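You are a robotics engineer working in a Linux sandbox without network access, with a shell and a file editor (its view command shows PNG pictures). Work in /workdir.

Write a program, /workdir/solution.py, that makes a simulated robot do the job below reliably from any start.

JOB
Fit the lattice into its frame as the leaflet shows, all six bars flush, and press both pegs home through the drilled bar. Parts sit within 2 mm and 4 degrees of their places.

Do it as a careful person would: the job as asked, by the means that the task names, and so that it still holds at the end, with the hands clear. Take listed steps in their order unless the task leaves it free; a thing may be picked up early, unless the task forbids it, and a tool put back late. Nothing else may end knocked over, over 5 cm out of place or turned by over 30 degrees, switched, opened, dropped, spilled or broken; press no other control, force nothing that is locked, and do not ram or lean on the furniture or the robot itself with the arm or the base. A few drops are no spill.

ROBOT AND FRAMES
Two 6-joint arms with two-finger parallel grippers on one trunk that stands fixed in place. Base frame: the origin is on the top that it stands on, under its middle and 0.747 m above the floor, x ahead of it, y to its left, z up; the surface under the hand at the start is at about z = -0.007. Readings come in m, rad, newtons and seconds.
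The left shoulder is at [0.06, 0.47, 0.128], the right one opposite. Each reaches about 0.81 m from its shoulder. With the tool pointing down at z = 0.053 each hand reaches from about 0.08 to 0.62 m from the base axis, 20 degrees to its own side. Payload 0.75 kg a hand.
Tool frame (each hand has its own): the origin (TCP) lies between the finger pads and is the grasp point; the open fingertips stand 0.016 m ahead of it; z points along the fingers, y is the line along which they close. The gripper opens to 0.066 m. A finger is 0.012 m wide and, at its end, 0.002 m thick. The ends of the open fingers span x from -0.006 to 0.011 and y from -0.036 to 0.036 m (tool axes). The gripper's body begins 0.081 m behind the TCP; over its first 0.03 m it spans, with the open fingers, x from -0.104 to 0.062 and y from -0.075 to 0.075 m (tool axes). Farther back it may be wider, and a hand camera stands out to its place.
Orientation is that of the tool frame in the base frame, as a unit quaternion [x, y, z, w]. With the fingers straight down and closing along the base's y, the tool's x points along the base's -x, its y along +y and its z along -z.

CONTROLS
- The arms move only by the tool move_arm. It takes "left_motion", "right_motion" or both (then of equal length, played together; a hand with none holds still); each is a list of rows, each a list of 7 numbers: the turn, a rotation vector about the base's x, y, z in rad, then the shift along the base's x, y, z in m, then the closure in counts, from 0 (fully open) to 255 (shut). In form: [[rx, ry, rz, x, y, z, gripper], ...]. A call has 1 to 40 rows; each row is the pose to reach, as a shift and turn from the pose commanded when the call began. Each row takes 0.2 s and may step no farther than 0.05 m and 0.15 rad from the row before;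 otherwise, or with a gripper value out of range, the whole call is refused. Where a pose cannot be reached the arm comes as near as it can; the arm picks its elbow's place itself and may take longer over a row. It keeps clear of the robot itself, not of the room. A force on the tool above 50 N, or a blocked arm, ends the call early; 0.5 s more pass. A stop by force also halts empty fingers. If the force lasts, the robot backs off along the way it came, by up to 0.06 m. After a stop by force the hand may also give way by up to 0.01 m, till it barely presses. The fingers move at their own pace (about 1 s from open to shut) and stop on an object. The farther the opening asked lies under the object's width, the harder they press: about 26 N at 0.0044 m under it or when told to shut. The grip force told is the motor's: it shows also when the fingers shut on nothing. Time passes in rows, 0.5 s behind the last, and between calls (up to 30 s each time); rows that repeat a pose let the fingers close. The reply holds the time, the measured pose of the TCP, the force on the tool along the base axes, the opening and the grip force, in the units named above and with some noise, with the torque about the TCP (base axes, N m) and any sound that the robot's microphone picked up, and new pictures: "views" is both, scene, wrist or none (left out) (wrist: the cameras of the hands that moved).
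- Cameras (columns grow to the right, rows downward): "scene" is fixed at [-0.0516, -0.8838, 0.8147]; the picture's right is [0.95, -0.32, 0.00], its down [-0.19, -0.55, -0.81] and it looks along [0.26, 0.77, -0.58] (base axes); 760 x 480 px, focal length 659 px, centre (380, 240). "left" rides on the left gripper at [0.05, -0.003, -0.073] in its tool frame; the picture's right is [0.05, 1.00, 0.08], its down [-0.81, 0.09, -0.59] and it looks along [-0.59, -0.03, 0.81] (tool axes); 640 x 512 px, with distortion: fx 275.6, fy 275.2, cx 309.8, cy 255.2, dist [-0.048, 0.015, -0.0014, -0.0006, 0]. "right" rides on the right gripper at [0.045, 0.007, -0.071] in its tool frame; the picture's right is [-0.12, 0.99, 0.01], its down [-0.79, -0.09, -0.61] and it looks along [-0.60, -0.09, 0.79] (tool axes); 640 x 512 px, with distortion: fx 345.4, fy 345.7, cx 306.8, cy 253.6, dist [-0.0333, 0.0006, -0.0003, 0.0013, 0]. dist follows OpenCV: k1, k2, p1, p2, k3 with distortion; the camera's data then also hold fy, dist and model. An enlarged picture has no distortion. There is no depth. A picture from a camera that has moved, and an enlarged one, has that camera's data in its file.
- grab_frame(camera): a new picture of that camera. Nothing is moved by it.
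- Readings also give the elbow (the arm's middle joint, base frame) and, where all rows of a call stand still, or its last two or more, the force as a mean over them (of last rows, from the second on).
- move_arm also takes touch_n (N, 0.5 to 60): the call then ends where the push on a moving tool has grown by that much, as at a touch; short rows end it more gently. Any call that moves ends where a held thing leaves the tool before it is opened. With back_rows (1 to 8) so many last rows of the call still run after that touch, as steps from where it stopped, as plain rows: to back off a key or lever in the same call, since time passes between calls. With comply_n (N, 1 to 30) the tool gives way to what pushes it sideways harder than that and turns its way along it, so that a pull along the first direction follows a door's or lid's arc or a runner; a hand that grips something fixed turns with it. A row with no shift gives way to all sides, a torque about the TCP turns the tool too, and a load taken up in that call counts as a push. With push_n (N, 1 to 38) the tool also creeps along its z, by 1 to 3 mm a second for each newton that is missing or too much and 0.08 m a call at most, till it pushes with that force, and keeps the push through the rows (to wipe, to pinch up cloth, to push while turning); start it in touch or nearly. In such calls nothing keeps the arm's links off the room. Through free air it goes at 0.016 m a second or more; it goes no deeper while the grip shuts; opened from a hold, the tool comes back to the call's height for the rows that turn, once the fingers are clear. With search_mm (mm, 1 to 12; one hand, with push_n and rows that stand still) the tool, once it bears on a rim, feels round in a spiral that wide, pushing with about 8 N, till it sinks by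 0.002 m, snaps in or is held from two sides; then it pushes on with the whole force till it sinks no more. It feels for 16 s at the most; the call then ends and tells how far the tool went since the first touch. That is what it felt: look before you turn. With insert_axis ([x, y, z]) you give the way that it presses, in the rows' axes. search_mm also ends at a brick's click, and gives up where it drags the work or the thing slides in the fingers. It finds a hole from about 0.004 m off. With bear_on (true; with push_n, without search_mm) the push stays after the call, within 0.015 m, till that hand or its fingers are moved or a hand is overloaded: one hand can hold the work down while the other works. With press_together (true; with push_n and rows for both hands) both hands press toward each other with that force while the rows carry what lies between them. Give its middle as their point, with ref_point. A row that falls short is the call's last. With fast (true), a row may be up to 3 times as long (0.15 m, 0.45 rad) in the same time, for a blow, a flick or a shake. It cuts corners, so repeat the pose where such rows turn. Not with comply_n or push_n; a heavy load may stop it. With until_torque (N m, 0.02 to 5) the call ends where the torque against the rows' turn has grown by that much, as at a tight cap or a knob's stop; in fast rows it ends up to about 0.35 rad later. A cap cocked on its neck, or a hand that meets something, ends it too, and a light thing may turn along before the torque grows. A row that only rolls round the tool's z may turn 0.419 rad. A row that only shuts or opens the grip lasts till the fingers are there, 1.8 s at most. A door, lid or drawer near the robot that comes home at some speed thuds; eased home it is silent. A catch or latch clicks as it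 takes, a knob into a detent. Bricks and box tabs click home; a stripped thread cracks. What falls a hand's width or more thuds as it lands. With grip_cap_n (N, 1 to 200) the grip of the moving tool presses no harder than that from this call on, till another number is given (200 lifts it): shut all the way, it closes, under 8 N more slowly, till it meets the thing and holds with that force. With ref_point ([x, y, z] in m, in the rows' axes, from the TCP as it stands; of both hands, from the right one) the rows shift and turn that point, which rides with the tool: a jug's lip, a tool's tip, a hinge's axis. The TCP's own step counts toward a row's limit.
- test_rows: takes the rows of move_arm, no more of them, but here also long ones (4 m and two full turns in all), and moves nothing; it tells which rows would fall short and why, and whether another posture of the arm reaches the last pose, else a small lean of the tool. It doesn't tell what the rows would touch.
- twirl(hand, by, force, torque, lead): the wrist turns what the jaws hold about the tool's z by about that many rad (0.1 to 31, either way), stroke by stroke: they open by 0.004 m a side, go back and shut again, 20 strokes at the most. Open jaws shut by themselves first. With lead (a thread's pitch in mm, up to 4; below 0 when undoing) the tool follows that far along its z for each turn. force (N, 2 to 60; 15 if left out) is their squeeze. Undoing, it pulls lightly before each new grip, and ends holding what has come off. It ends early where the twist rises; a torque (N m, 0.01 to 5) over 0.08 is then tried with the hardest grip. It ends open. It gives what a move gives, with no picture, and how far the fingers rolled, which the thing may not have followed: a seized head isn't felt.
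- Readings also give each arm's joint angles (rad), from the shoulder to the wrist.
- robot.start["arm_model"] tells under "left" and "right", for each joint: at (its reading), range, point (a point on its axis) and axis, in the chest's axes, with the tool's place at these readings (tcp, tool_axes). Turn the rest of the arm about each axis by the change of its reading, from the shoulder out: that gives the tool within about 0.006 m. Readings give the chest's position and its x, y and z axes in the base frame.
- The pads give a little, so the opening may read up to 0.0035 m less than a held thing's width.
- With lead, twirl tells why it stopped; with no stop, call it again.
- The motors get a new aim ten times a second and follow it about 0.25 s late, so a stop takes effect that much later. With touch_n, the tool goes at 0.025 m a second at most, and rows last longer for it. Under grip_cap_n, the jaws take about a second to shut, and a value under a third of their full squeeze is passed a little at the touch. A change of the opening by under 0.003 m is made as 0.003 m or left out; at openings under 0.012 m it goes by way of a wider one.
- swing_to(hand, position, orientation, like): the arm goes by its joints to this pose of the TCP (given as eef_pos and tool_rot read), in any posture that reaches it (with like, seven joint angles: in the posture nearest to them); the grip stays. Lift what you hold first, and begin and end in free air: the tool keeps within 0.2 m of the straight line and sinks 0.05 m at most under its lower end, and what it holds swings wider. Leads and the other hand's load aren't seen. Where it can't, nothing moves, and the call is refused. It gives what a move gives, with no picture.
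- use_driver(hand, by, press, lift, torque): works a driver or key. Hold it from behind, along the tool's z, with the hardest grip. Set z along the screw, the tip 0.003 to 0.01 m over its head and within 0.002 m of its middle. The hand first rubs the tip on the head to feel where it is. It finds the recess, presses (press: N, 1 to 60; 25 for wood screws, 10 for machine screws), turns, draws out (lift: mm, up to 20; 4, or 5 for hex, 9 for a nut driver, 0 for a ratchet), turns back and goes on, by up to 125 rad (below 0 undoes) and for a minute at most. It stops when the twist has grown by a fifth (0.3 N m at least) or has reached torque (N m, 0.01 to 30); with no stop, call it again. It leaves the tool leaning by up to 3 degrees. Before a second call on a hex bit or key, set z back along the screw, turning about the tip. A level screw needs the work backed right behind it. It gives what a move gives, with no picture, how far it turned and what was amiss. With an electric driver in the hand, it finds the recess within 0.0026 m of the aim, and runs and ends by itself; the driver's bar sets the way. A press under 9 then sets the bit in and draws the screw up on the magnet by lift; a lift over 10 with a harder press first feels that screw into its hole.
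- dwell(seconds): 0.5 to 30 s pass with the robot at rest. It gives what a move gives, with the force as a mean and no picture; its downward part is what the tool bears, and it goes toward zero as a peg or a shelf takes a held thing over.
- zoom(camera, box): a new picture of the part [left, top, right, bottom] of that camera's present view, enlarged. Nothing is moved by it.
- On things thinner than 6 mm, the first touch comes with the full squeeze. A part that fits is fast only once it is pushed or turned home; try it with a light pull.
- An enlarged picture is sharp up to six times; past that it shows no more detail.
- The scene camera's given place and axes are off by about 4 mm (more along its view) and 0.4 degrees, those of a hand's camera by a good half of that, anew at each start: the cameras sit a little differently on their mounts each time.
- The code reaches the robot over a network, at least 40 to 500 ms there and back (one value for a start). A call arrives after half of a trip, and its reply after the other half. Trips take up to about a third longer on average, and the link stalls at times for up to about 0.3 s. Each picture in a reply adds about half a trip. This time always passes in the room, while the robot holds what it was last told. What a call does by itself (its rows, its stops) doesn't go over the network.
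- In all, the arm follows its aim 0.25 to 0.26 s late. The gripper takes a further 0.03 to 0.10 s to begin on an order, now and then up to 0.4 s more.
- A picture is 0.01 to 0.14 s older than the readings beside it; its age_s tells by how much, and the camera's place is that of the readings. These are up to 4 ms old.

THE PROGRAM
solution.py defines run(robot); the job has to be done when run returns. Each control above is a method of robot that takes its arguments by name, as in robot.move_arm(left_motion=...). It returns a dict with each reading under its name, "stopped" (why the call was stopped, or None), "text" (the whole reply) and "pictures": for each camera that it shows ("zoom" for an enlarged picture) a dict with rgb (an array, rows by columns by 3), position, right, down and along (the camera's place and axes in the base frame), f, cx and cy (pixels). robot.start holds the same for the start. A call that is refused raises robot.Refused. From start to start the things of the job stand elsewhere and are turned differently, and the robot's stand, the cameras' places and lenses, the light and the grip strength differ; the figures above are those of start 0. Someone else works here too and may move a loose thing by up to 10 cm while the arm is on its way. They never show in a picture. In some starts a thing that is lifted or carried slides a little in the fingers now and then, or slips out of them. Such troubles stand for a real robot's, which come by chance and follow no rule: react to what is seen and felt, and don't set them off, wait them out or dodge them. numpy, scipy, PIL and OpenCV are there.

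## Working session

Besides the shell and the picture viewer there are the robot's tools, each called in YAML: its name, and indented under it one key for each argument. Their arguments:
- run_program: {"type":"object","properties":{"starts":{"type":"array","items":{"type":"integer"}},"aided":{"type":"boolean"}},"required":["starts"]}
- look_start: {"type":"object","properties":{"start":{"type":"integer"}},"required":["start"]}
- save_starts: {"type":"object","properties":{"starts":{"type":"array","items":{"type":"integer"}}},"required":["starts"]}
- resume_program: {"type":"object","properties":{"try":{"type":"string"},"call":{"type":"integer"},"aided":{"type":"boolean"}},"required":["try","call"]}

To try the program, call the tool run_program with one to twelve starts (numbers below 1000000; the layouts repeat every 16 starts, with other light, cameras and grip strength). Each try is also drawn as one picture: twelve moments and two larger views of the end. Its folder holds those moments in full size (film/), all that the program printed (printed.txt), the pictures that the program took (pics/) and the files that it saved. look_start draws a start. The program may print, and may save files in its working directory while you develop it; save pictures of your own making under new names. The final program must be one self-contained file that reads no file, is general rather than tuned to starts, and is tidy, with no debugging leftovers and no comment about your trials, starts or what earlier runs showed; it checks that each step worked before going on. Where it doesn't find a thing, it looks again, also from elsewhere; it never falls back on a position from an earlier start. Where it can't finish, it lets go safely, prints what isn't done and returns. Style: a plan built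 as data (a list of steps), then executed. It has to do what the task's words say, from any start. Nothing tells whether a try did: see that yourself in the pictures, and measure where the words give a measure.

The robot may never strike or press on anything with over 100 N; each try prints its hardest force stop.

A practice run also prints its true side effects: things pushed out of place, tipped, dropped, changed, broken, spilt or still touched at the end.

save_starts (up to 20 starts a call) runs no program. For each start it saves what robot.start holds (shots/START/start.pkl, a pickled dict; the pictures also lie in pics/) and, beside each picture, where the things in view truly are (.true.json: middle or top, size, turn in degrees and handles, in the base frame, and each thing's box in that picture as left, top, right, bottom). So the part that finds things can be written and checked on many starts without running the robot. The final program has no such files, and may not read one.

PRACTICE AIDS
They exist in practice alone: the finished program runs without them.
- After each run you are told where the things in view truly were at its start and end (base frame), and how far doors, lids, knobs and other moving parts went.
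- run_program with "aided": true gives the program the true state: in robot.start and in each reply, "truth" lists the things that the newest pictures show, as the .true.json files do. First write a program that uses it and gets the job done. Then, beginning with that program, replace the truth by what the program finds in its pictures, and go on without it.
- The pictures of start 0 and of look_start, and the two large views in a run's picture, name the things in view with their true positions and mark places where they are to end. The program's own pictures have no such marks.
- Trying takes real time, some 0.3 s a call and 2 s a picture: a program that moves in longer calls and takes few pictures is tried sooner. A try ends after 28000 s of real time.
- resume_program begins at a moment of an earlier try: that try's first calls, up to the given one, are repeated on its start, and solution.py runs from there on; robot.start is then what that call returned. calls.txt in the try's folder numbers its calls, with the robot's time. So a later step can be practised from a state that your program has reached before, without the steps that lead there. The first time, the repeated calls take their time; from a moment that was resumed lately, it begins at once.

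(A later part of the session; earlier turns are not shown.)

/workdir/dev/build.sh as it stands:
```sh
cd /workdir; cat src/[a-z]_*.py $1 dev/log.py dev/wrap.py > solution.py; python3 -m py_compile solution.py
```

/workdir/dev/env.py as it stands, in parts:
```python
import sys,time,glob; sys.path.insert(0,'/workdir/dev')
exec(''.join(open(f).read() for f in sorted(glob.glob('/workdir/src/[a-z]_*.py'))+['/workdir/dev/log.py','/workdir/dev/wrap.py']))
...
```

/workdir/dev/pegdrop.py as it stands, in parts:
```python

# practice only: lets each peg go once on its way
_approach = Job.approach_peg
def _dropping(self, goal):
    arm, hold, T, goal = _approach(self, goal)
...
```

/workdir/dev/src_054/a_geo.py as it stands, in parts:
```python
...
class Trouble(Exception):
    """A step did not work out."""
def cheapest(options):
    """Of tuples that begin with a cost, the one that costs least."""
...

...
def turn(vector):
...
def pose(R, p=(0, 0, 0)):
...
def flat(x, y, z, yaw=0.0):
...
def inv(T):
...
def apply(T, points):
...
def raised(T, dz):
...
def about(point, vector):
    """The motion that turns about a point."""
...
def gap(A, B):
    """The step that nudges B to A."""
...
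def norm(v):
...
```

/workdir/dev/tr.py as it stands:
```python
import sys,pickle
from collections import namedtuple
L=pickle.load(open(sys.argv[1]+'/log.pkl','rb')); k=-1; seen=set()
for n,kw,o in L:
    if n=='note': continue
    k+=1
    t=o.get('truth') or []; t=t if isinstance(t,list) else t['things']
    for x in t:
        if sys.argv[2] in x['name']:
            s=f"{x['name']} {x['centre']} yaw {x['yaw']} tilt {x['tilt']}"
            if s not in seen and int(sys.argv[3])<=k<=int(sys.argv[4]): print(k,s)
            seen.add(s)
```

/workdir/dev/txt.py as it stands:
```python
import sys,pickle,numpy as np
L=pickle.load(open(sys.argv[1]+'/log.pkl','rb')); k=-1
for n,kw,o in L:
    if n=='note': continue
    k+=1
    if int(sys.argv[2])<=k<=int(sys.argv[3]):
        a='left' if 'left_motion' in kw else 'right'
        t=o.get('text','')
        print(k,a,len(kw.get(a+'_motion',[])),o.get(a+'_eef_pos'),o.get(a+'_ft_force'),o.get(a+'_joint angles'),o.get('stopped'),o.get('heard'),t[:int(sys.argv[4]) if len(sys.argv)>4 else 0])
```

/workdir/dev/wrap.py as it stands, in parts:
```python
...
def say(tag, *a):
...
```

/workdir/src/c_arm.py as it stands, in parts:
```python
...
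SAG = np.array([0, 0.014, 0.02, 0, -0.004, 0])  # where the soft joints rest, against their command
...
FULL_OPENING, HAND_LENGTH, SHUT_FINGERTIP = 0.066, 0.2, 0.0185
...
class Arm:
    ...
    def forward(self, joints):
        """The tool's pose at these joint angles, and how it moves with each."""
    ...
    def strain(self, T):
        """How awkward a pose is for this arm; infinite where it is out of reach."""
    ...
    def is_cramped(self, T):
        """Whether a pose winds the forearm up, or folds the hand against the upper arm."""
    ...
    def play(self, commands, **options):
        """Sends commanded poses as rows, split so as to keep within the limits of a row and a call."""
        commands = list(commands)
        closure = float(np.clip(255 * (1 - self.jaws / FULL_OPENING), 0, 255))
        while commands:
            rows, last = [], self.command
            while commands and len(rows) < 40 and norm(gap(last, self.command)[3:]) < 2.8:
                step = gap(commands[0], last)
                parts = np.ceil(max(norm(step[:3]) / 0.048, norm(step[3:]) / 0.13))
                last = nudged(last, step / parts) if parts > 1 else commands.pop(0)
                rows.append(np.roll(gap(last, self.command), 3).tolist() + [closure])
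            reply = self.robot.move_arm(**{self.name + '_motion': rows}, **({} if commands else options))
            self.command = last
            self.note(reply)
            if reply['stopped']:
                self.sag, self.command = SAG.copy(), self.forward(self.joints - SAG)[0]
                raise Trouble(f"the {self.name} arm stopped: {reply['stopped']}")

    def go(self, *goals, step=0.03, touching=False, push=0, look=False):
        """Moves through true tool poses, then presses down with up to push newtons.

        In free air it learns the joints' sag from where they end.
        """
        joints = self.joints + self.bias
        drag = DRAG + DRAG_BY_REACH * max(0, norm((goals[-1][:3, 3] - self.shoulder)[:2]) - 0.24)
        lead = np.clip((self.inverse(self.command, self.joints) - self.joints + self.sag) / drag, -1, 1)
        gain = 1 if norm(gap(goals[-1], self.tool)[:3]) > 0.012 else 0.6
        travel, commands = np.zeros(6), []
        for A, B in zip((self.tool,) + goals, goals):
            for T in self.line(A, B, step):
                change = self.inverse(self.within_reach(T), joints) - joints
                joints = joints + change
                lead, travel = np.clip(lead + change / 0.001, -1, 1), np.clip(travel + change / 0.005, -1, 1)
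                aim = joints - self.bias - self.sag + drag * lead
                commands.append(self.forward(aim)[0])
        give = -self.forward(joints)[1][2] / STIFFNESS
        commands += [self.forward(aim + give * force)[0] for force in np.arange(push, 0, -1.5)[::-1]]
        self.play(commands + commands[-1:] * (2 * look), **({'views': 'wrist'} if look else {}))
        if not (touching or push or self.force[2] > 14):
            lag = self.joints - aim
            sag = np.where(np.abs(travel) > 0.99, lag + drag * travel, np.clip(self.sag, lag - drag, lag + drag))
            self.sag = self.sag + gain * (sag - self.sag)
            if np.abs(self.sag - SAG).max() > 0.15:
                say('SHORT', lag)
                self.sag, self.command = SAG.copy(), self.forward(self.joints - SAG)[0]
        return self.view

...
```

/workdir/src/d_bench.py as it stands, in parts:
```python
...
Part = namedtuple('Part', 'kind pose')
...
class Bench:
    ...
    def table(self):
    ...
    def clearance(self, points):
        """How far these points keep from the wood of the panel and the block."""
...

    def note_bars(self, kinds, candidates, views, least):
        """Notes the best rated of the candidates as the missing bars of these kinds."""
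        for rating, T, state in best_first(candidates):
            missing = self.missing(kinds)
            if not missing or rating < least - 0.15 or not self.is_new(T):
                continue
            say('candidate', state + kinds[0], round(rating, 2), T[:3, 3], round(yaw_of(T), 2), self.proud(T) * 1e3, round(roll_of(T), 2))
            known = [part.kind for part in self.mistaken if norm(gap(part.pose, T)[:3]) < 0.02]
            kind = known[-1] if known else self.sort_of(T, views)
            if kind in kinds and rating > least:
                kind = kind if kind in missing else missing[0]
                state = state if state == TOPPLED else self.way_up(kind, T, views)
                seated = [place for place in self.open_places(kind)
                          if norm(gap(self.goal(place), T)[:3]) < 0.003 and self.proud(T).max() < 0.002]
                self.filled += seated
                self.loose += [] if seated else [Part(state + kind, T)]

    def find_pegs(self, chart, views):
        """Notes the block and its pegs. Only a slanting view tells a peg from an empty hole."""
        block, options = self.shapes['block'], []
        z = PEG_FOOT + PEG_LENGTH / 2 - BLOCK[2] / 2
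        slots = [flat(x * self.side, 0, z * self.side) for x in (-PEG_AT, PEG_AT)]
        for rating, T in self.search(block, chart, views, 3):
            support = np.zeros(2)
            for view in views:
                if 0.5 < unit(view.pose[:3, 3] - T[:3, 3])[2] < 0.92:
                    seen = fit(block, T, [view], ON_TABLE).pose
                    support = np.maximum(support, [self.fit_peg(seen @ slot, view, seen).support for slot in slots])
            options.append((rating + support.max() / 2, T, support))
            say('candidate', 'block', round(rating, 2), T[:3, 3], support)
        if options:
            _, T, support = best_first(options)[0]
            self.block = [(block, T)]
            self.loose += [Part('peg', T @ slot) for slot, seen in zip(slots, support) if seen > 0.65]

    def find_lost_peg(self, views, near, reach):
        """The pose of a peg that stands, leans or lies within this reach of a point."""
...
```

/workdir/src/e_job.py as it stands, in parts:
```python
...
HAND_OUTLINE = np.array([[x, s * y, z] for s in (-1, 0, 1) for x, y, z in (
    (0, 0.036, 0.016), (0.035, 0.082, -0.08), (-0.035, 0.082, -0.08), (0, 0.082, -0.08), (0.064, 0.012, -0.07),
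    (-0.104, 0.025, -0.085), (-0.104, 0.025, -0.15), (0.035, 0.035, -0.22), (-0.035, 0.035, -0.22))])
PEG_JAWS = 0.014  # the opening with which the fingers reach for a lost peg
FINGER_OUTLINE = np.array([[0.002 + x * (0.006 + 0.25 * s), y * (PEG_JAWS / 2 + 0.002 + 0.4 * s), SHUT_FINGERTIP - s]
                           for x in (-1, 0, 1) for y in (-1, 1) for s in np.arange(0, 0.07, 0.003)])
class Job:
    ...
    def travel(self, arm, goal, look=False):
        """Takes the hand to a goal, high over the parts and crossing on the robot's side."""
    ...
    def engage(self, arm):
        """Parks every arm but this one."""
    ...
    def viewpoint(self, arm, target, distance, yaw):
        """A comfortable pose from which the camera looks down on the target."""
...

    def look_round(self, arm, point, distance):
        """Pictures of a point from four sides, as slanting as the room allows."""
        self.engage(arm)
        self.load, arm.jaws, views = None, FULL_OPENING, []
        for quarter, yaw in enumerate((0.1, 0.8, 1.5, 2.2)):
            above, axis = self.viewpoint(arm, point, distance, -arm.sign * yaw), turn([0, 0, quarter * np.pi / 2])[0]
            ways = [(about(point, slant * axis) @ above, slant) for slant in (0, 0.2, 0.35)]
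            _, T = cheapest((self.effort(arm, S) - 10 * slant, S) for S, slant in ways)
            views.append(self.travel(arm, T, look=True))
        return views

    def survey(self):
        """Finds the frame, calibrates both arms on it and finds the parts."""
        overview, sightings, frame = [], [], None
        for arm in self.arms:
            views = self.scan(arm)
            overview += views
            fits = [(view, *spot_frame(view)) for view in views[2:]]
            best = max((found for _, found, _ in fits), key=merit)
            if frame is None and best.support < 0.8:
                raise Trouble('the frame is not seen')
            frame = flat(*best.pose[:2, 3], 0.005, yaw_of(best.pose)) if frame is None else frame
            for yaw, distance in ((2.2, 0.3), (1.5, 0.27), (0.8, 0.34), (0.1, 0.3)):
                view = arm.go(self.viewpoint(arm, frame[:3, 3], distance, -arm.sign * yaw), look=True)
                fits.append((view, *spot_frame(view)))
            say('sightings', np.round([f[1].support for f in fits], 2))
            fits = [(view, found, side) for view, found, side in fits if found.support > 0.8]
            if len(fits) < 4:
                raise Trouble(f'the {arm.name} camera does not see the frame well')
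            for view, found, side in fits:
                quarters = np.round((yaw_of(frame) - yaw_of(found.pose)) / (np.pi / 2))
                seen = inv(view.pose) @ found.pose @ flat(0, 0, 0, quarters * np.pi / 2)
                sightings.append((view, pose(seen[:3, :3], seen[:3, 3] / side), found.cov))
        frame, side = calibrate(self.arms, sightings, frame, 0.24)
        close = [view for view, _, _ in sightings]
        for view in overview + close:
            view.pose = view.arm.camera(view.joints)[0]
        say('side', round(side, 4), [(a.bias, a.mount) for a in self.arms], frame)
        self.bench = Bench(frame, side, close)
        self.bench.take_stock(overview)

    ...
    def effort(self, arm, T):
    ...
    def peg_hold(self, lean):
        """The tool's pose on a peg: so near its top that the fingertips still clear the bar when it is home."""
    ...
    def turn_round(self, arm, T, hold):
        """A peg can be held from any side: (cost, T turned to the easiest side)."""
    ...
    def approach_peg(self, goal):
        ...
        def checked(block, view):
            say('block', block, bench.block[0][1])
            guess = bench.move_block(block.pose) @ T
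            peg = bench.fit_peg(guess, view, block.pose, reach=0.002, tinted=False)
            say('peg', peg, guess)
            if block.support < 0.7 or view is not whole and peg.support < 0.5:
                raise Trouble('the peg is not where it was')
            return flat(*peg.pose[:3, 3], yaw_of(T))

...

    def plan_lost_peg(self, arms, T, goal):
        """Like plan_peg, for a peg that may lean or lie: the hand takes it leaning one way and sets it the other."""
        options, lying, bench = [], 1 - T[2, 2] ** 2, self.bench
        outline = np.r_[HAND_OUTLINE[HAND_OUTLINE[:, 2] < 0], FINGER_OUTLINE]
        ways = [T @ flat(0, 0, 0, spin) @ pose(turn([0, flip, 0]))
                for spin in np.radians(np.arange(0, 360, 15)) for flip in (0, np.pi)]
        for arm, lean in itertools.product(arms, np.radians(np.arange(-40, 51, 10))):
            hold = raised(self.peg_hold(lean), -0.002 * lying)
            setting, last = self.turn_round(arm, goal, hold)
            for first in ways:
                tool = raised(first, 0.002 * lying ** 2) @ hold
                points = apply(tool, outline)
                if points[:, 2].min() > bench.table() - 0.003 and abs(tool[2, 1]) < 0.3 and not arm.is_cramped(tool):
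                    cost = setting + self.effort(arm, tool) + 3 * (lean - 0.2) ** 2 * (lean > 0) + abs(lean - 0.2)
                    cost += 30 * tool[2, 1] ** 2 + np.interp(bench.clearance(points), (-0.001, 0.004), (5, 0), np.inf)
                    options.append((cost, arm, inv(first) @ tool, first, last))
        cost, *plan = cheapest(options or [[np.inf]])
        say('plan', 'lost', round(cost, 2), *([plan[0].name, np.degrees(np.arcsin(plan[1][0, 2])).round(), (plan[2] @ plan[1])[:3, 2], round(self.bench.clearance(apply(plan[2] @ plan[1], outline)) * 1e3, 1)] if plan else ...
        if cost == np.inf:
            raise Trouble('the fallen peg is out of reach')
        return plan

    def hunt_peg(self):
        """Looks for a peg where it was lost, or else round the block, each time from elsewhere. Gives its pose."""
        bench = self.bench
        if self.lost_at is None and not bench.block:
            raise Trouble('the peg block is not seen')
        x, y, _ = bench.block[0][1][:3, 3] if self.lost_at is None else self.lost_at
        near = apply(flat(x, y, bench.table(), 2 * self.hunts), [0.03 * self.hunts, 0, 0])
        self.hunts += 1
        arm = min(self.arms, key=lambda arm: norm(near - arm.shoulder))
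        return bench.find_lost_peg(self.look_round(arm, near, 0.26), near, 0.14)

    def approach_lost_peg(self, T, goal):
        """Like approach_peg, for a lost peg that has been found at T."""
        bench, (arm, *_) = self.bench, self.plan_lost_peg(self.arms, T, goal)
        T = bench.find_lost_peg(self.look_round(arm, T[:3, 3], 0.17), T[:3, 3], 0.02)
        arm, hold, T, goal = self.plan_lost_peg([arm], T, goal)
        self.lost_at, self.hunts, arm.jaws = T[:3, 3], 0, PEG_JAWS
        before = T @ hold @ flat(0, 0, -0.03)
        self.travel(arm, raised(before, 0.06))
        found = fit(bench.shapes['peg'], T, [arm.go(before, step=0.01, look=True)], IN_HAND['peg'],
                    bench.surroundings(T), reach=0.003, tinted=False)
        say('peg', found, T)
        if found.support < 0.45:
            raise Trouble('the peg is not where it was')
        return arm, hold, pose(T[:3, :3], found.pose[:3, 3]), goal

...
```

```bash
cd /workdir && python3 dev/tr.py runs/055_start2 "lattice frame" 120 170; python3 dev/txt.py runs/055_start2 153 163 0; echo; python3 dev/txt.py runs/055_start14 158 176 0;  awk '$1>=158 && $1<=235' runs/055_start14/trace.txt | cut -c1-100 | head -30; grep SHORT runs/055_start{4,5,7}/trace.txt | head -12
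```

```text
150 lattice frame [0.248, 0.059, 0.008] yaw -73.0 tilt 0
151 lattice frame [0.248, 0.058, 0.008] yaw -73.0 tilt 0
162 lattice frame [0.253, 0.054, 0.008] yaw -74.0 tilt 0
163 lattice frame [0.254, 0.052, 0.008] yaw -73.0 tilt 0
153 right 8 [0.2084, 0.1532, 0.0499] [4.0, 18.1, -0.4] [1.332, 0.831, 0.0, 0.927, 0.023, 0.949, -0.763] None None 
154 right 11 [0.1709, 0.186, 0.0974] [0.4, -12.5, 1.1] [1.529, 0.724, 0.0, 1.152, -0.792, 0.621, 1.005] None None 
155 right 8 [0.1678, 0.1854, 0.0357] [-0.3, -1.8, 2.3] [1.531, 0.806, 0.0, 1.216, -0.967, 0.517, 1.196] None None 
156 right 2 [0.1699, 0.1933, 0.0307] [-1.0, -12.8, 2.6] [1.524, 0.84, 0.0, 1.171, -0.941, 0.511, 1.162] None None 
157 right 4 [0.1749, 0.2075, 0.0241] [-2.0, -12.3, 5.4] [1.517, 0.901, 0.0, 1.08, -0.922, 0.517, 1.127] None None 
158 right 2 [0.1757, 0.2078, 0.0241] [-2.2, 0.4, 9.5] [1.517, 0.901, 0.0, 1.082, -0.927, 0.513, 1.134] None None 
159 right 2 [0.1756, 0.2076, 0.0241] [-2.5, 10.9, 10.1] [1.517, 0.899, 0.0, 1.086, -0.929, 0.51, 1.136] None None 
160 right 2 [0.1805, 0.2051, 0.0234] [-1.3, 2.7, 8.5] [1.508, 0.895, 0.0, 1.089, -0.911, 0.515, 1.134] None None 
161 right 1 [0.1808, 0.2038, 0.0232] [-1.0, 2.4, 4.1] [1.506, 0.894, 0.0, 1.089, -0.895, 0.518, 1.126] None None 
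162 right 2 [0.1812, 0.2036, 0.0233] [-1.8, 10.8, 3.7] [1.506, 0.892, 0.0, 1.093, -0.904, 0.517, 1.134] None None 
163 right 5 [0.188, 0.1978, 0.0517] [-0.6, 1.2, -5.8] [1.496, 0.84, 0.0, 1.08, -0.789, 0.581, 1.019] None None 

158 left 4 [0.2907, 0.2723, 0.0138] [-0.4, -0.9, 2.8] [1.223, 0.271, 0.0, 2.334, -1.031, 1.059, 2.494] None None 
159 left 2 [0.2912, 0.2734, 0.0134] [0.0, 0.8, 4.1] [1.223, 0.278, 0.0, 2.334, -1.037, 1.066, 2.501] None None 
160 left 6 [0.2907, 0.275, 0.0402] [-0.7, 1.0, -5.3] [1.223, 0.188, 0.0, 2.328, -0.995, 1.119, 2.412] None None 
161 left 40 [0.2989, 0.0917, 0.0833] [-4.1, 9.4, -0.5] [1.093, 0.522, 0.0, 1.333, -0.19, 1.51, -0.796] None None 
162 left 17 [0.3078, 0.0207, 0.0883] [2.9, -11.4, -1.5] [1.319, 0.62, 0.0, 1.279, -0.717, 1.37, -1.351] None None 
163 left 5 [0.313, 0.0201, 0.0778] [0.6, -1.7, 2.3] [1.304, 0.621, 0.0, 1.302, -0.703, 1.316, -1.339] None None 
164 left 10 [0.3121, 0.0209, 0.0627] [1.2, -2.7, 2.2] [1.304, 0.639, 0.0, 1.323, -0.705, 1.288, -1.323] None None 
165 left 2 [0.3125, 0.0197, 0.0603] [-0.3, -2.3, 3.3] [1.302, 0.644, 0.0, 1.323, -0.705, 1.281, -1.314] None None 
166 left 2 [0.3125, 0.0198, 0.0582] [0.1, -2.8, 3.3] [1.302, 0.648, 0.0, 1.323, -0.705, 1.279, -1.311] None None 
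167 left 14 [0.3146, 0.0193, 0.0548] [-1.7, 0.2, 9.8] [1.302, 0.653, 0.0, 1.33, -0.721, 1.265, -1.293] None None 
168 left 7 [0.3153, 0.0205, 0.0737] [-0.3, -1.3, -5.1] [1.3, 0.625, 0.0, 1.314, -0.716, 1.3, -1.321] None None 
169 left 7 [0.3106, 0.0216, 0.0748] [-3.8, 11.5, -0.7] [1.286, 0.634, 0.0, 1.267, -0.632, 1.347, -1.414] None None 
170 left 10 [0.3107, 0.019, 0.0612] [-0.6, -1.0, 3.4] [1.286, 0.656, 0.0, 1.272, -0.634, 1.319, -1.391] None None 
171 left 3 [0.3119, 0.0203, 0.0577] [0.5, -2.6, 2.3] [1.285, 0.658, 0.0, 1.279, -0.635, 1.312, -1.388] None None 
172 left 2 [0.3124, 0.0204, 0.057] [-1.9, 5.0, 4.5] [1.283, 0.66, 0.0, 1.281, -0.637, 1.311, -1.389] None None 
173 left 2 [0.313, 0.0208, 0.0568] [0.5, -2.3, 6.1] [1.283, 0.661, 0.0, 1.281, -0.641, 1.311, -1.389] None None 
174 left 3 [0.314, 0.021, 0.0566] [-1.0, 1.1, 7.8] [1.281, 0.661, 0.0, 1.281, -0.639, 1.307, -1.389] None None 
175 left 3 [0.3179, 0.0222, 0.0544] [4.8, -6.5, 9.1] [1.272, 0.661, 0.0, 1.286, -0.641, 1.295, -1.389] None None 
176 left 14 [0.3218, 0.0233, 0.0521] [0.1, 9.6, 9.0] [1.26, 0.663, 0.0, 1.285, -0.627, 1.286, -1.403] None None 
158 grasp [1.,-0.2,0.3,1.4,4.4,-1.]
159 width 6.6
162 frame 0.83/153 [0.1,0.9,-0.4,-0.2,0.1,-0.2]
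162 held 0.75/40 [-0.1,0.1,-0.5,-8.,4.6,-0.]
163 held 0.81/43 [0.,0.,-0.3,-3.3,-4.4,-0.]
163 frame 0.86/118 [-0.1,0.3,-0.5,0.2,-0.2,-0.3]
164 over [0.,0.8,7.6]
165 over [0.3,-0.7,5.2]
166 over [0.3,-0.6,3.]
167 in [3.1,-1.5,-0.2] [-1.7,0.2,9.8] [[-0.77,0.,-0.64,0.01],
167 held 0.87/34 [-1.1,0.8,0.2,42.,70.3,-0.9]
167 seen [5.8,-2.4,0.1]
169 held 0.89/47 [0.3,-0.2,3.4,30.4,17.3,-0.]
169 frame 0.83/192 [-0.2,0.3,-0.,-0.6,0.1,0.2]
170 over [-0.7,-1.7,8.9]
171 over [0.5,-0.3,5.3]
172 over [1.,-0.2,4.6]
173 over [1.6,0.3,4.5]
174 over [2.7,0.4,4.3]
175 over [6.5,1.5,2.1]
176 in [9.9,1.9,-0.5] [0.1,9.6,9.] [[-0.82,0.,-0.57,0.01],
176 held 0.97/39 [-0.4,0.1,0.3,10.2,-14.1,-0.]
176 seen [10.2,1.7,-0.1]
178 held 0.82/45 [1.5,-0.1,-4.3,-1.7,-161.8,11.3]
178 frame 0.85/304 [0.1,-0.5,0.3,-0.2,-0.8,0.1]
179 over [0.6,-0.4,7.9]
180 over [-0.6,0.4,6.]
181 over [-0.59,1.56,1.71]
182 over [0.36,-0.35,1.45]
183 in [2.2,0.4,-1.5] [-0.7,3.6,8.7] [[-0.71,-0.,-0.71,0.01],
runs/055_start4/trace.txt:316 SHORT [1.02,-0.1,-0.18,0.34,-0.01,0.92]
runs/055_start4/trace.txt:317 SHORT [1.23,-0.15,-0.19,0.29,0.18,1.77]
runs/055_start4/trace.txt:319 SHORT [7.6,-0.5,-0.1,0.2,0.3,2.5]
runs/055_start4/trace.txt:321 SHORT [1.7,-0.1,-0.2,0.1,0.,-2.7]
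runs/055_start5/trace.txt:164 SHORT [1.4,1.3,-1.1,0.5,0.4,2.8]
runs/055_start5/trace.txt:165 SHORT [0.8,1.6,-1.2,0.5,0.3,2.3]
runs/055_start5/trace.txt:166 SHORT [0.16,1.48,-1.19,0.51,0.33,1.6]
runs/055_start5/trace.txt:167 SHORT [-0.29,1.23,-0.99,0.51,0.39,1.16]
runs/055_start5/trace.txt:168 SHORT [-0.48,0.95,-0.68,0.42,0.49,0.96]
runs/055_start5/trace.txt:169 SHORT [0.41,1.49,-1.39,0.51,0.52,0.78]
runs/055_start5/trace.txt:176 SHORT [-0.25,0.45,-0.42,0.27,0.43,-0.29]
runs/055_start5/trace.txt:356 SHORT [0.2,0.42,-0.66,-1.16,1.55,-1.55]
```

```bash
cd /workdir && python3 dev/txt.py runs/055_start2 148 152 0; echo; python3 dev/txt.py runs/055_start14 203 212 0; echo;  awk '$1>=150 && $1<=170' runs/055_start5/trace.txt | cut -c1-100 | head -12; python3 dev/txt.py runs/055_start5 157 167 0; echo; awk '$1>=310 && $1<=322' runs/055_start4/trace.txt | cut -c1-100 | head; python3 dev/txt.py runs/055_start4 312 318 0
```

```text
148 left 10 [0.2523, 0.2432, 0.1721] [-4.1, 4.2, -3.5] [0.895, -0.079, 0.0, 1.859, -0.044, 1.524, -1.264] None None 
149 left 17 [0.2671, 0.4362, 0.2399] [-1.1, -0.2, -4.8] [0.143, -0.515, 0.0, 2.016, 0.017, 1.609, -0.312] None None 
150 right 23 [0.1796, 0.1519, 0.0447] [-1.0, -10.8, 14.6] [1.234, 0.693, 0.0, 1.491, 1.553, 0.482, -0.403] None None 
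151 right 15 [0.1562, 0.1642, 0.0319] [-0.4, -11.5, 0.7] [1.487, 0.813, 0.0, 1.054, -0.304, 0.792, 0.628] None None 
152 right 8 [0.1798, 0.1582, 0.0495] [-4.1, -15.9, -0.4] [1.419, 0.843, 0.0, 0.902, -0.136, 0.984, -0.063] None None 

203 left 40 [0.3062, 0.0093, 0.0902] [-5.0, 17.0, 38.4] [1.447, 0.796, 0.0, 1.272, -1.213, 1.562, -1.061] None None 
204 left 11 [0.3063, 0.0084, 0.0902] [-0.2, -3.5, 3.2] [1.447, 0.796, 0.0, 1.271, -1.213, 1.559, -1.061] stopped in row 10 (left hand): the force on the tool passed its limit at 50 N (the readings are from after the stop); the commanded pose is now the measured one None 
205 left 4 [0.3063, 0.0084, 0.0902] [1.1, -3.0, 2.9] [1.447, 0.796, 0.0, 1.271, -1.213, 1.559, -1.061] None None 
206 left 2 [0.3063, 0.0089, 0.0903] [-0.6, 1.7, -5.5] [1.442, 0.782, 0.0, 1.267, -1.178, 1.546, -1.098] None None 
207 left 40 [0.2801, 0.0495, 0.0918] [-4.1, 18.2, 2.0] [1.374, 1.072, 0.0, 0.691, -0.955, 2.187, -1.079] None None 
208 left 17 [0.2793, 0.0505, 0.0911] [-2.1, 9.8, 0.3] [1.372, 1.072, 0.0, 0.689, -0.948, 2.19, -1.072] None None 
209 left 40 [0.2826, 0.0575, 0.0835] [2.0, -6.9, -1.0] [1.356, 1.073, 0.0, 0.712, -0.92, 2.192, -1.025] None None 
210 left 40 [0.2808, 0.0614, 0.0818] [2.8, -19.3, -0.7] [1.353, 1.056, 0.0, 0.745, -0.892, 2.187, -0.984] None None 
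211 left 40 [0.2806, 0.0679, 0.0811] [2.8, -18.5, -0.5] [1.342, 1.038, 0.0, 0.78, -0.864, 2.189, -0.949] None None 
212 left 33 [0.2816, 0.0756, 0.0803] [2.1, -17.2, 0.8] [1.328, 1.021, 0.0, 0.813, -0.834, 2.189, -0.911] None None 

153 lost [1.74,1.73,1.73,1.67] [365.2,102.7,3.9] 88.0
153 plan lost 23.46 left 50.0 [-0.69,-0.08,-0.72] 6.9
155 peg 0.66/37 [-0.3,0.3,0.5,6.2,1.8,0.]
157 grasp [1.5,-5.2,8.4,-14.5,-13.2,-15.4]
158 grasp [1.,-5.2,8.1,-12.8,-10.,-18.2]
159 grasp [0.7,-4.7,7.7,-20.5,-8.9,-22.2]
160 width 0.0
160 TROUBLE the hand has no proper grip on the peg
164 SHORT [1.4,1.3,-1.1,0.5,0.4,2.8]
165 SHORT [0.8,1.6,-1.2,0.5,0.3,2.3]
166 SHORT [0.16,1.48,-1.19,0.51,0.33,1.6]
167 SHORT [-0.29,1.23,-0.99,0.51,0.39,1.16]
157 left 5 [0.3906, 0.0995, 0.0264] [1.1, -2.1, 17.7] [0.635, 1.073, 0.0, 0.677, 0.586, 1.955, 0.422] None None 
158 left 2 [0.3901, 0.0996, 0.0261] [4.9, -4.3, 19.7] [0.635, 1.077, 0.0, 0.675, 0.586, 1.958, 0.422] None None 
159 left 2 [0.3898, 0.1, 0.0257] [8.7, -6.3, 17.0] [0.634, 1.07, 0.0, 0.689, 0.59, 1.951, 0.41] None None 
160 left 2 [0.3896, 0.0995, 0.0245] [2.3, -2.5, 17.0] [0.634, 1.068, 0.0, 0.695, 0.586, 1.943, 0.417] None None 
161 left 1 [0.3894, 0.1003, 0.0254] [-6.9, 4.4, 13.4] [0.635, 1.08, 0.0, 0.674, 0.588, 1.965, 0.426] None None 
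162 left 2 [0.3895, 0.1, 0.0257] [-20.0, 13.1, 13.2] [0.635, 1.086, 0.0, 0.663, 0.588, 1.972, 0.435] None None 
163 left 5 [0.3878, 0.1047, 0.0389] [-2.1, 1.4, -5.2] [0.634, 1.1, 0.0, 0.606, 0.604, 2.053, 0.485] None None 
164 left 26 [0.412, 0.1448, 0.0944] [16.5, -10.2, -0.2] [0.562, 1.023, 0.0, 0.555, 0.569, 2.185, 0.449] None None 
165 left 19 [0.4117, 0.1479, 0.0959] [9.8, -8.0, -3.0] [0.559, 1.023, 0.0, 0.555, 0.567, 2.199, 0.449] None None 
166 left 18 [0.4143, 0.1548, 0.1061] [16.7, -11.6, -0.1] [0.545, 0.983, 0.0, 0.592, 0.559, 2.189, 0.433] None None 
167 left 18 [0.4148, 0.1566, 0.1078] [11.1, -7.3, -2.7] [0.541, 0.981, 0.0, 0.59, 0.56, 2.196, 0.435] None None 

314 refound 0.87/3295 [0.1,0.3,0.7,-2.3,-1.1,-0.2]
314 candidate block 1.25 [0.12,0.31,-0.] [0.35,0.59]
314 candidate block 1.02 [0.5,-0.43,0.] [0.03,0.15]
314 candidate block 0.87 [0.52,-0.6,0.01] [0.,0.03]
316 SHORT [1.02,-0.1,-0.18,0.34,-0.01,0.92]
317 SHORT [1.23,-0.15,-0.19,0.29,0.18,1.77]
319 SHORT [7.6,-0.5,-0.1,0.2,0.3,2.5]
321 SHORT [1.7,-0.1,-0.2,0.1,0.,-2.7]
321 lost [1.88,1.85,1.75,1.7] [140.5,317.,18.7] 40.0
321 plan lost 0.77 left -30.0 [0.08,-0.16,-0.98] 14.4
312 right 7 [0.2699, -0.3582, 0.3001] [-2.8, -2.0, -3.7] [0.534, -0.346, 0.0, 1.684, -0.054, 1.847, -1.098] None None 
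313 right 7 [0.2695, -0.2254, 0.2951] [-4.0, -6.0, -5.1] [0.895, -0.068, 0.0, 1.429, -0.056, 1.833, -0.74] None None 
314 right 5 [0.2729, -0.1376, 0.2914] [-3.3, -6.4, -5.7] [0.986, 0.099, 0.0, 1.236, 0.03, 1.737, -0.63] None None 
315 right 11 [0.2556, -0.4493, 0.2451] [4.6, 0.9, 3.3] [0.161, -0.508, 0.0, 1.993, -0.054, 1.7, -0.396] None None 
316 left 11 [0.118, 0.4561, 0.1708] [4.8, 0.1, 3.1] [-0.567, -0.918, 0.0, 2.489, 0.225, 1.857, -0.869] None None 
317 left 9 [0.1167, 0.4568, 0.1703] [3.0, -0.9, 2.2] [-0.586, -0.92, 0.0, 2.492, 0.223, 1.861, -0.895] None None 
318 left 27 [0.1167, 0.4568, 0.1703] [2.4, 1.2, 1.4] [-0.586, -0.92, 0.0, 2.492, 0.223, 1.861, -0.895] None None 
```

```bash
cd /workdir && for s in 3 7 5 4; do echo "=== $s"; awk '/TEST DROP/{f=1} f' runs/055_start$s/trace.txt | grep -E "TROUBLE|plan lost|grasp|^[0-9]+ peg " | cut -c1-100 | uniq -f1 | head -22; done; grep -h "plan lost" runs/055_start{0,2,9,11,12,13,15}/trace.txt | awk '{printf "%s ", $4}'
```

```text
=== 3
153 TROUBLE TEST DROP
170 plan lost 2.49 left 50.0 [0.63,0.04,-0.77] 4.3
174 plan lost 2.49 left 50.0 [0.64,0.04,-0.77] 4.1
176 peg 0.95/53 [-0.9,0.1,0.7,-0.8,3.9,-0.]
178 grasp [-0.1,-1.2,0.6,-3.6,-3.1,-2.7]
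219 peg 0.93/25 [-0.7,-0.9,5.3,50.,-41.6,0.5]
230 peg 0.82/28 [0.1,0.5,0.1,-2.6,1.1,0.]
231 peg 0.97/33 [0.,-0.,0.1,0.,0.3,-0.]
233 grasp [1.3,0.5,0.5,-0.5,1.3,7.4]
237 TROUBLE TEST DROP
251 peg 0.24/8 [-0.,0.1,-0.,-0.2,-0.,0.]
252 peg 0.18/6 [0.,0.1,0.,0.1,0.,0.]
252 TROUBLE the peg is not where it was
268 peg 0.26/9 [-0.,0.1,-0.,-0.5,-0.2,0.]
269 peg 0.15/5 [-0.,0.1,0.,-0.,0.,0.]
269 TROUBLE the peg is not where it was
285 peg 0.24/8 [-0.1,0.2,-0.,-0.5,-0.2,0.]
286 peg 0.18/6 [0.,0.,0.,0.1,0.,0.]
286 TROUBLE the peg is not where it was
302 peg 0.18/6 [0.,-0.1,0.,-0.4,-0.1,-0.]
303 peg 0.15/5 [0.,0.1,0.,0.2,0.,0.]
303 TROUBLE the peg is not where it was
=== 7
154 TROUBLE TEST DROP
171 plan lost 2.45 left 50.0 [0.64,0.08,-0.76] 17.1
175 plan lost 2.44 left 50.0 [0.67,0.1,-0.73] 16.5
177 peg 1.00/56 [-1.2,-0.6,-0.3,-5.,8.8,-0.]
179 grasp [0.6,1.1,-0.4,3.5,-0.1,6.8]
205 peg 0.79/23 [0.8,1.,7.4,-55.2,49.5,0.3]
220 peg 0.88/30 [0.1,-0.,-0.,0.4,-1.2,0.2]
221 peg 0.91/31 [0.,0.2,0.1,0.1,0.5,0.]
223 grasp [0.86,0.2,-0.36,0.64,0.65,0.05]
227 TROUBLE TEST DROP
244 plan lost 2.04 left -40.0 [0.76,0.16,-0.64] 5.5
248 plan lost 2.03 left -40.0 [0.79,0.17,-0.59] 5.9
250 peg 0.79/44 [0.2,0.5,0.6,-21.6,8.6,-0.]
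252 grasp [-22.8,-6.6,24.4,2.7,-1.3,8.6]
255 TROUBLE the hand has no proper grip on the peg
259 TROUBLE the left arm stopped: stopped in row 8 (left hand): the arm was blocked (arm near the ro
275 plan lost 2.05 left -40.0 [0.75,0.15,-0.64] 10.5
279 plan lost 2.08 left -40.0 [0.77,0.16,-0.62] 10.1
281 peg 0.95/53 [-0.8,0.2,1.3,-12.,14.9,-0.]
283 grasp [-23.7,-6.2,22.4,1.3,-4.8,3.6]
286 TROUBLE the hand has no proper grip on the peg
290 TROUBLE the left arm stopped: stopped in row 7 (left hand): the arm was blocked (arm near the ro
=== 5
132 TROUBLE TEST DROP
149 plan lost 23.16 left 50.0 [-0.69,-0.08,-0.72] 6.5
153 plan lost 23.46 left 50.0 [-0.69,-0.08,-0.72] 6.9
155 peg 0.66/37 [-0.3,0.3,0.5,6.2,1.8,0.]
157 grasp [1.5,-5.2,8.4,-14.5,-13.2,-15.4]
158 grasp [1.,-5.2,8.1,-12.8,-10.,-18.2]
159 grasp [0.7,-4.7,7.7,-20.5,-8.9,-22.2]
160 TROUBLE the hand has no proper grip on the peg
179 plan lost 5.68 left 40.0 [0.71,-0.18,-0.68] -0.0
183 plan lost 4.01 left 30.0 [0.7,-0.23,-0.68] 1.1
185 peg 0.50/28 [-0.6,-2.5,-1.3,-37.1,1.7,0.]
187 grasp [1.,-1.7,0.3,-12.8,-6.7,-2.2]
188 TROUBLE the hand has no proper grip on the peg
207 plan lost 24.24 left 50.0 [-0.68,-0.09,-0.72] 1.1
211 plan lost inf left -40.0 [-0.79,0.14,-0.6] -5.5
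211 TROUBLE the fallen peg is out of reach
230 plan lost 24.72 left 50.0 [-0.68,-0.08,-0.72] 1.0
234 plan lost inf left -40.0 [0.64,0.1,-0.76] -5.5
234 TROUBLE the fallen peg is out of reach
250 peg 0.79/27 [0.1,-0.1,0.,-1.3,0.4,-0.2]
251 peg 0.94/32 [0.3,0.4,0.6,-1.7,1.5,0.]
253 grasp [-1.2,1.1,-1.5,4.9,4.3,2.]
=== 4
132 TROUBLE TEST DROP
149 plan lost inf left -40.0 [-0.35,0.69,-0.64] -5.2
149 TROUBLE the fallen peg is out of reach
165 plan lost inf left -40.0 [-0.5,0.62,-0.6] -5.2
165 TROUBLE the fallen peg is out of reach
178 peg 0.82/28 [0.1,0.1,0.1,-0.3,0.7,-0.]
179 peg 1.00/34 [0.2,0.1,0.2,-0.9,1.1,-0.]
181 grasp [1.8,-0.2,-0.1,-1.6,-0.8,8.9]
185 TROUBLE TEST DROP
202 plan lost inf left -40.0 [-0.36,0.69,-0.63] -5.5
202 TROUBLE the fallen peg is out of reach
218 plan lost 4.19 right -40.0 [-0.18,0.77,-0.61] 24.5
223 plan lost 1.82 right -30.0 [-0.36,0.78,-0.52] 22.3
225 peg 0.80/45 [0.,-1.4,-0.3,28.2,2.4,-0.1]
227 grasp [2.9,-0.7,1.4,0.4,-5.1,-6.7]
228 grasp [2.3,0.3,1.4,1.8,-1.6,-3.1]
243 peg 0.95/21 [-0.,0.2,-0.8,-8.,-3.,-0.]
255 plan lost inf left -40.0 [-0.37,0.69,-0.62] -5.0
255 TROUBLE the fallen peg is out of reach
271 TROUBLE no loose peg is seen
287 plan lost inf left -40.0 [-0.36,0.69,-0.63] -4.7
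287 TROUBLE the fallen peg is out of reach
0.29 0.29 1.76 1.59 1.57 1.59 3.2 4.46 11.27 11.56 2.49 2.5 3.48 2.83 32.65 25.57 3.44 3.21 1.85 3.67 2.45 2.45 2.81 4.78 2.78 2.77 2.03 1.65 4.58 4.58 4.6 4.59 0.43 0.39 
```

```bash
cd /workdir && cat > /tmp/e4.py <<'E'
import sys; sys.path.insert(0,'/workdir/dev'); from ed import *
sub(C,"""                aim = joints - self.bias - self.sag + drag * lead
""","""                aim = np.clip(joints - self.bias - self.sag + drag * lead, *(self.range + [0.03, -0.03]).T)
""")
sub(C,"""                say('SHORT', lag)
                self.sag, self.command = SAG.copy(), self.forward(self.joints - SAG)[0]
""","""                self.give_up('it fell far short of its goal')
""")
sub(C,"""                self.sag, self.command = SAG.copy(), self.forward(self.joints - SAG)[0]
                raise Trouble(f"the {self.name} arm stopped: {reply['stopped']}")
""","""                self.give_up(reply['stopped'])

    def give_up(self, why):
        \"\"\"Drops the commanded pose, as the robot does after a stop.\"\"\"
        self.sag, self.command = SAG.copy(), self.forward(self.joints - SAG)[0]
        raise Trouble(f'the {self.name} arm stopped: {why}')
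""")
cut(J,"    def look_round","    def survey",'''    def look_round(self, arm, point, distance):
        """Pictures of a point from up to four sides, as slanting as the room allows."""
        self.engage(arm)
        self.load, arm.jaws, views = None, FULL_OPENING, []
        for quarter, yaw in enumerate((0.1, 0.8, 1.5, 2.2)):
            above, axis = self.viewpoint(arm, point, distance, -arm.sign * yaw), turn([0, 0, quarter * np.pi / 2])[0]
            options = [(np.inf, None)]
            for slant, back in itertools.product((-0.2, 0, 0.2, 0.35), (0, 0.03, 0.06)):
                T = about(point, slant * axis) @ above @ flat(0, 0, -back)
                if apply(T, HAND_OUTLINE)[:, 2].min() > self.bench.table() + 0.06 and not arm.is_cramped(T):
                    options.append((self.effort(arm, T) - 10 * slant + 50 * back, T))
            cost, T = cheapest(options)
            if cost < TOO_AWKWARD:
                views.append(self.travel(arm, T, look=True))
        if len(views) < 2:
            raise Trouble(f'the {arm.name} camera cannot look there')
        return views

''')
sub(J,"PEG_JAWS = 0.014","TOO_AWKWARD = 15  # the cost above which a hand does not go after a lost peg\nPEG_JAWS = 0.014")
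cut(J,"    def plan_lost_peg","    def hunt_peg",'''    def reach_cost(self, arm, tool):
        """A cost for reaching down among the parts to this pose, and away again. It grows with each try."""
        points = apply(tool, np.r_[HAND_OUTLINE[HAND_OUTLINE[:, 2] < 0], FINGER_OUTLINE])
        if points[:, 2].min() < self.bench.table() - 0.003 or abs(tool[2, 1]) > 0.3 or arm.is_cramped(tool):
            return np.inf
        cost = self.effort(arm, tool) + arm.strain(raised(tool @ flat(0, 0, -0.08), 0.06)) / 4 + 30 * tool[2, 1] ** 2
        cost += np.interp(self.bench.clearance(points), (-0.001, 0.004), (5, 0), left=np.inf)
        return cost + 5 * sum(norm(gap(tool, T) * np.repeat([10, 1], 3)) < 0.5 for T in self.tried)

    def plan_lost_peg(self, arms, T, goal):
        """Like plan_peg, for a peg that may lean or lie: the hand takes it leaning one way and sets it the other."""
        options, lying = [], 1 - T[2, 2] ** 2
        ways = [T @ flat(0, 0, 0, spin) @ pose(turn([0, flip, 0]))
                for spin in np.radians(np.arange(0, 360, 15)) for flip in (0, np.pi)]
        for arm, lean in itertools.product(arms, np.radians(np.arange(-40, 51, 10))):
            hold = raised(self.peg_hold(lean), -0.002 * lying)
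            setting, last = self.turn_round(arm, goal, hold)
            setting += 3 * (lean - 0.2) ** 2 * (lean > 0) + abs(lean - 0.2)
            for first in ways:
                tool = raised(first, 0.002 * lying ** 2) @ hold
                options.append((setting + self.reach_cost(arm, tool), arm, inv(first) @ tool, first, last))
        cost, *plan = cheapest(options)
        say('plan', 'lost', round(cost, 2), plan[0].name, np.degrees(np.arcsin(plan[1][0, 2])).round(), (plan[2] @ plan[1])[:3, 2])
        if cost > TOO_AWKWARD:
            raise Trouble('the fallen peg is out of reach')
        return plan

''')
sub(J,"""        before = T @ hold @ flat(0, 0, -0.03)
""","""        self.tried.append(T @ hold)
        before = T @ hold @ flat(0, 0, -0.03)
""")
sub(J,"""            if block.support < 0.7 or view is not whole and peg.support < 0.5:
                raise Trouble('the peg is not where it was')
""","""            if block.support < 0.7:
                raise Trouble('the peg block is not where it was')
            if view is not whole and peg.support < 0.5:
                bench.mistaken.append(Part('peg', guess))
                raise Trouble('the peg does not stand in its block')
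""")
sub(D,"""            self.loose += [Part('peg', T @ slot) for slot, seen in zip(slots, support) if seen > 0.65]
""","""            self.loose += [Part('peg', T @ slot) for slot, seen in zip(slots, support)
                           if seen > 0.65 and not self.mistakes(T @ slot)]
""")
sub(D,"""            known = [part.kind for part in self.mistaken if norm(gap(part.pose, T)[:3]) < 0.02]
""","""            known = self.mistakes(T)
""")
sub(D,"""    def note_bars(self""",'''    def mistakes(self, T):
        """The kinds that close looks at this place have set right."""
        return [part.kind for part in self.mistaken if norm(gap(part.pose, T)[:3]) < 0.02]

    def note_bars(self''')
E
python3 /tmp/e4.py; sh dev/build.sh dev/pegdrop.py; time python3 dev/t43.py 2>&1 | grep -v "plan lost"
```

```text
2 [0.22 0.36] [0, 1, 0, 1, 1, 1, 1, 0, 1, 1, 1, 1, 1, 1]
12 [0.25 0.35] [0, 1, 1, 1, 0, 1, 1, 0, 1, 1, 0, 1, 1, 1]
3 [0.33 0.33] [0, 1, 0, 1, 1, 1, 0, 0, 0, 1, 1, 1, 1, 0]
9 [0.35 0.44] [1, 0, 0, 1, 1, 1, 1, 0, 1, 1, 0, 0, 1, 1]
13 [0.32 0.25] [1, 1, 1, 1, 0, 1, 1, 1, 1, 1, 1, 1, 1, 0]
0 [0.22 0.37] [0, 1, 0, 1, 1, 1, 1, 0, 0, 1, 1, 1, 1, 1]
real	1m4.809s
user	1m2.552s
sys	0m1.855s
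```

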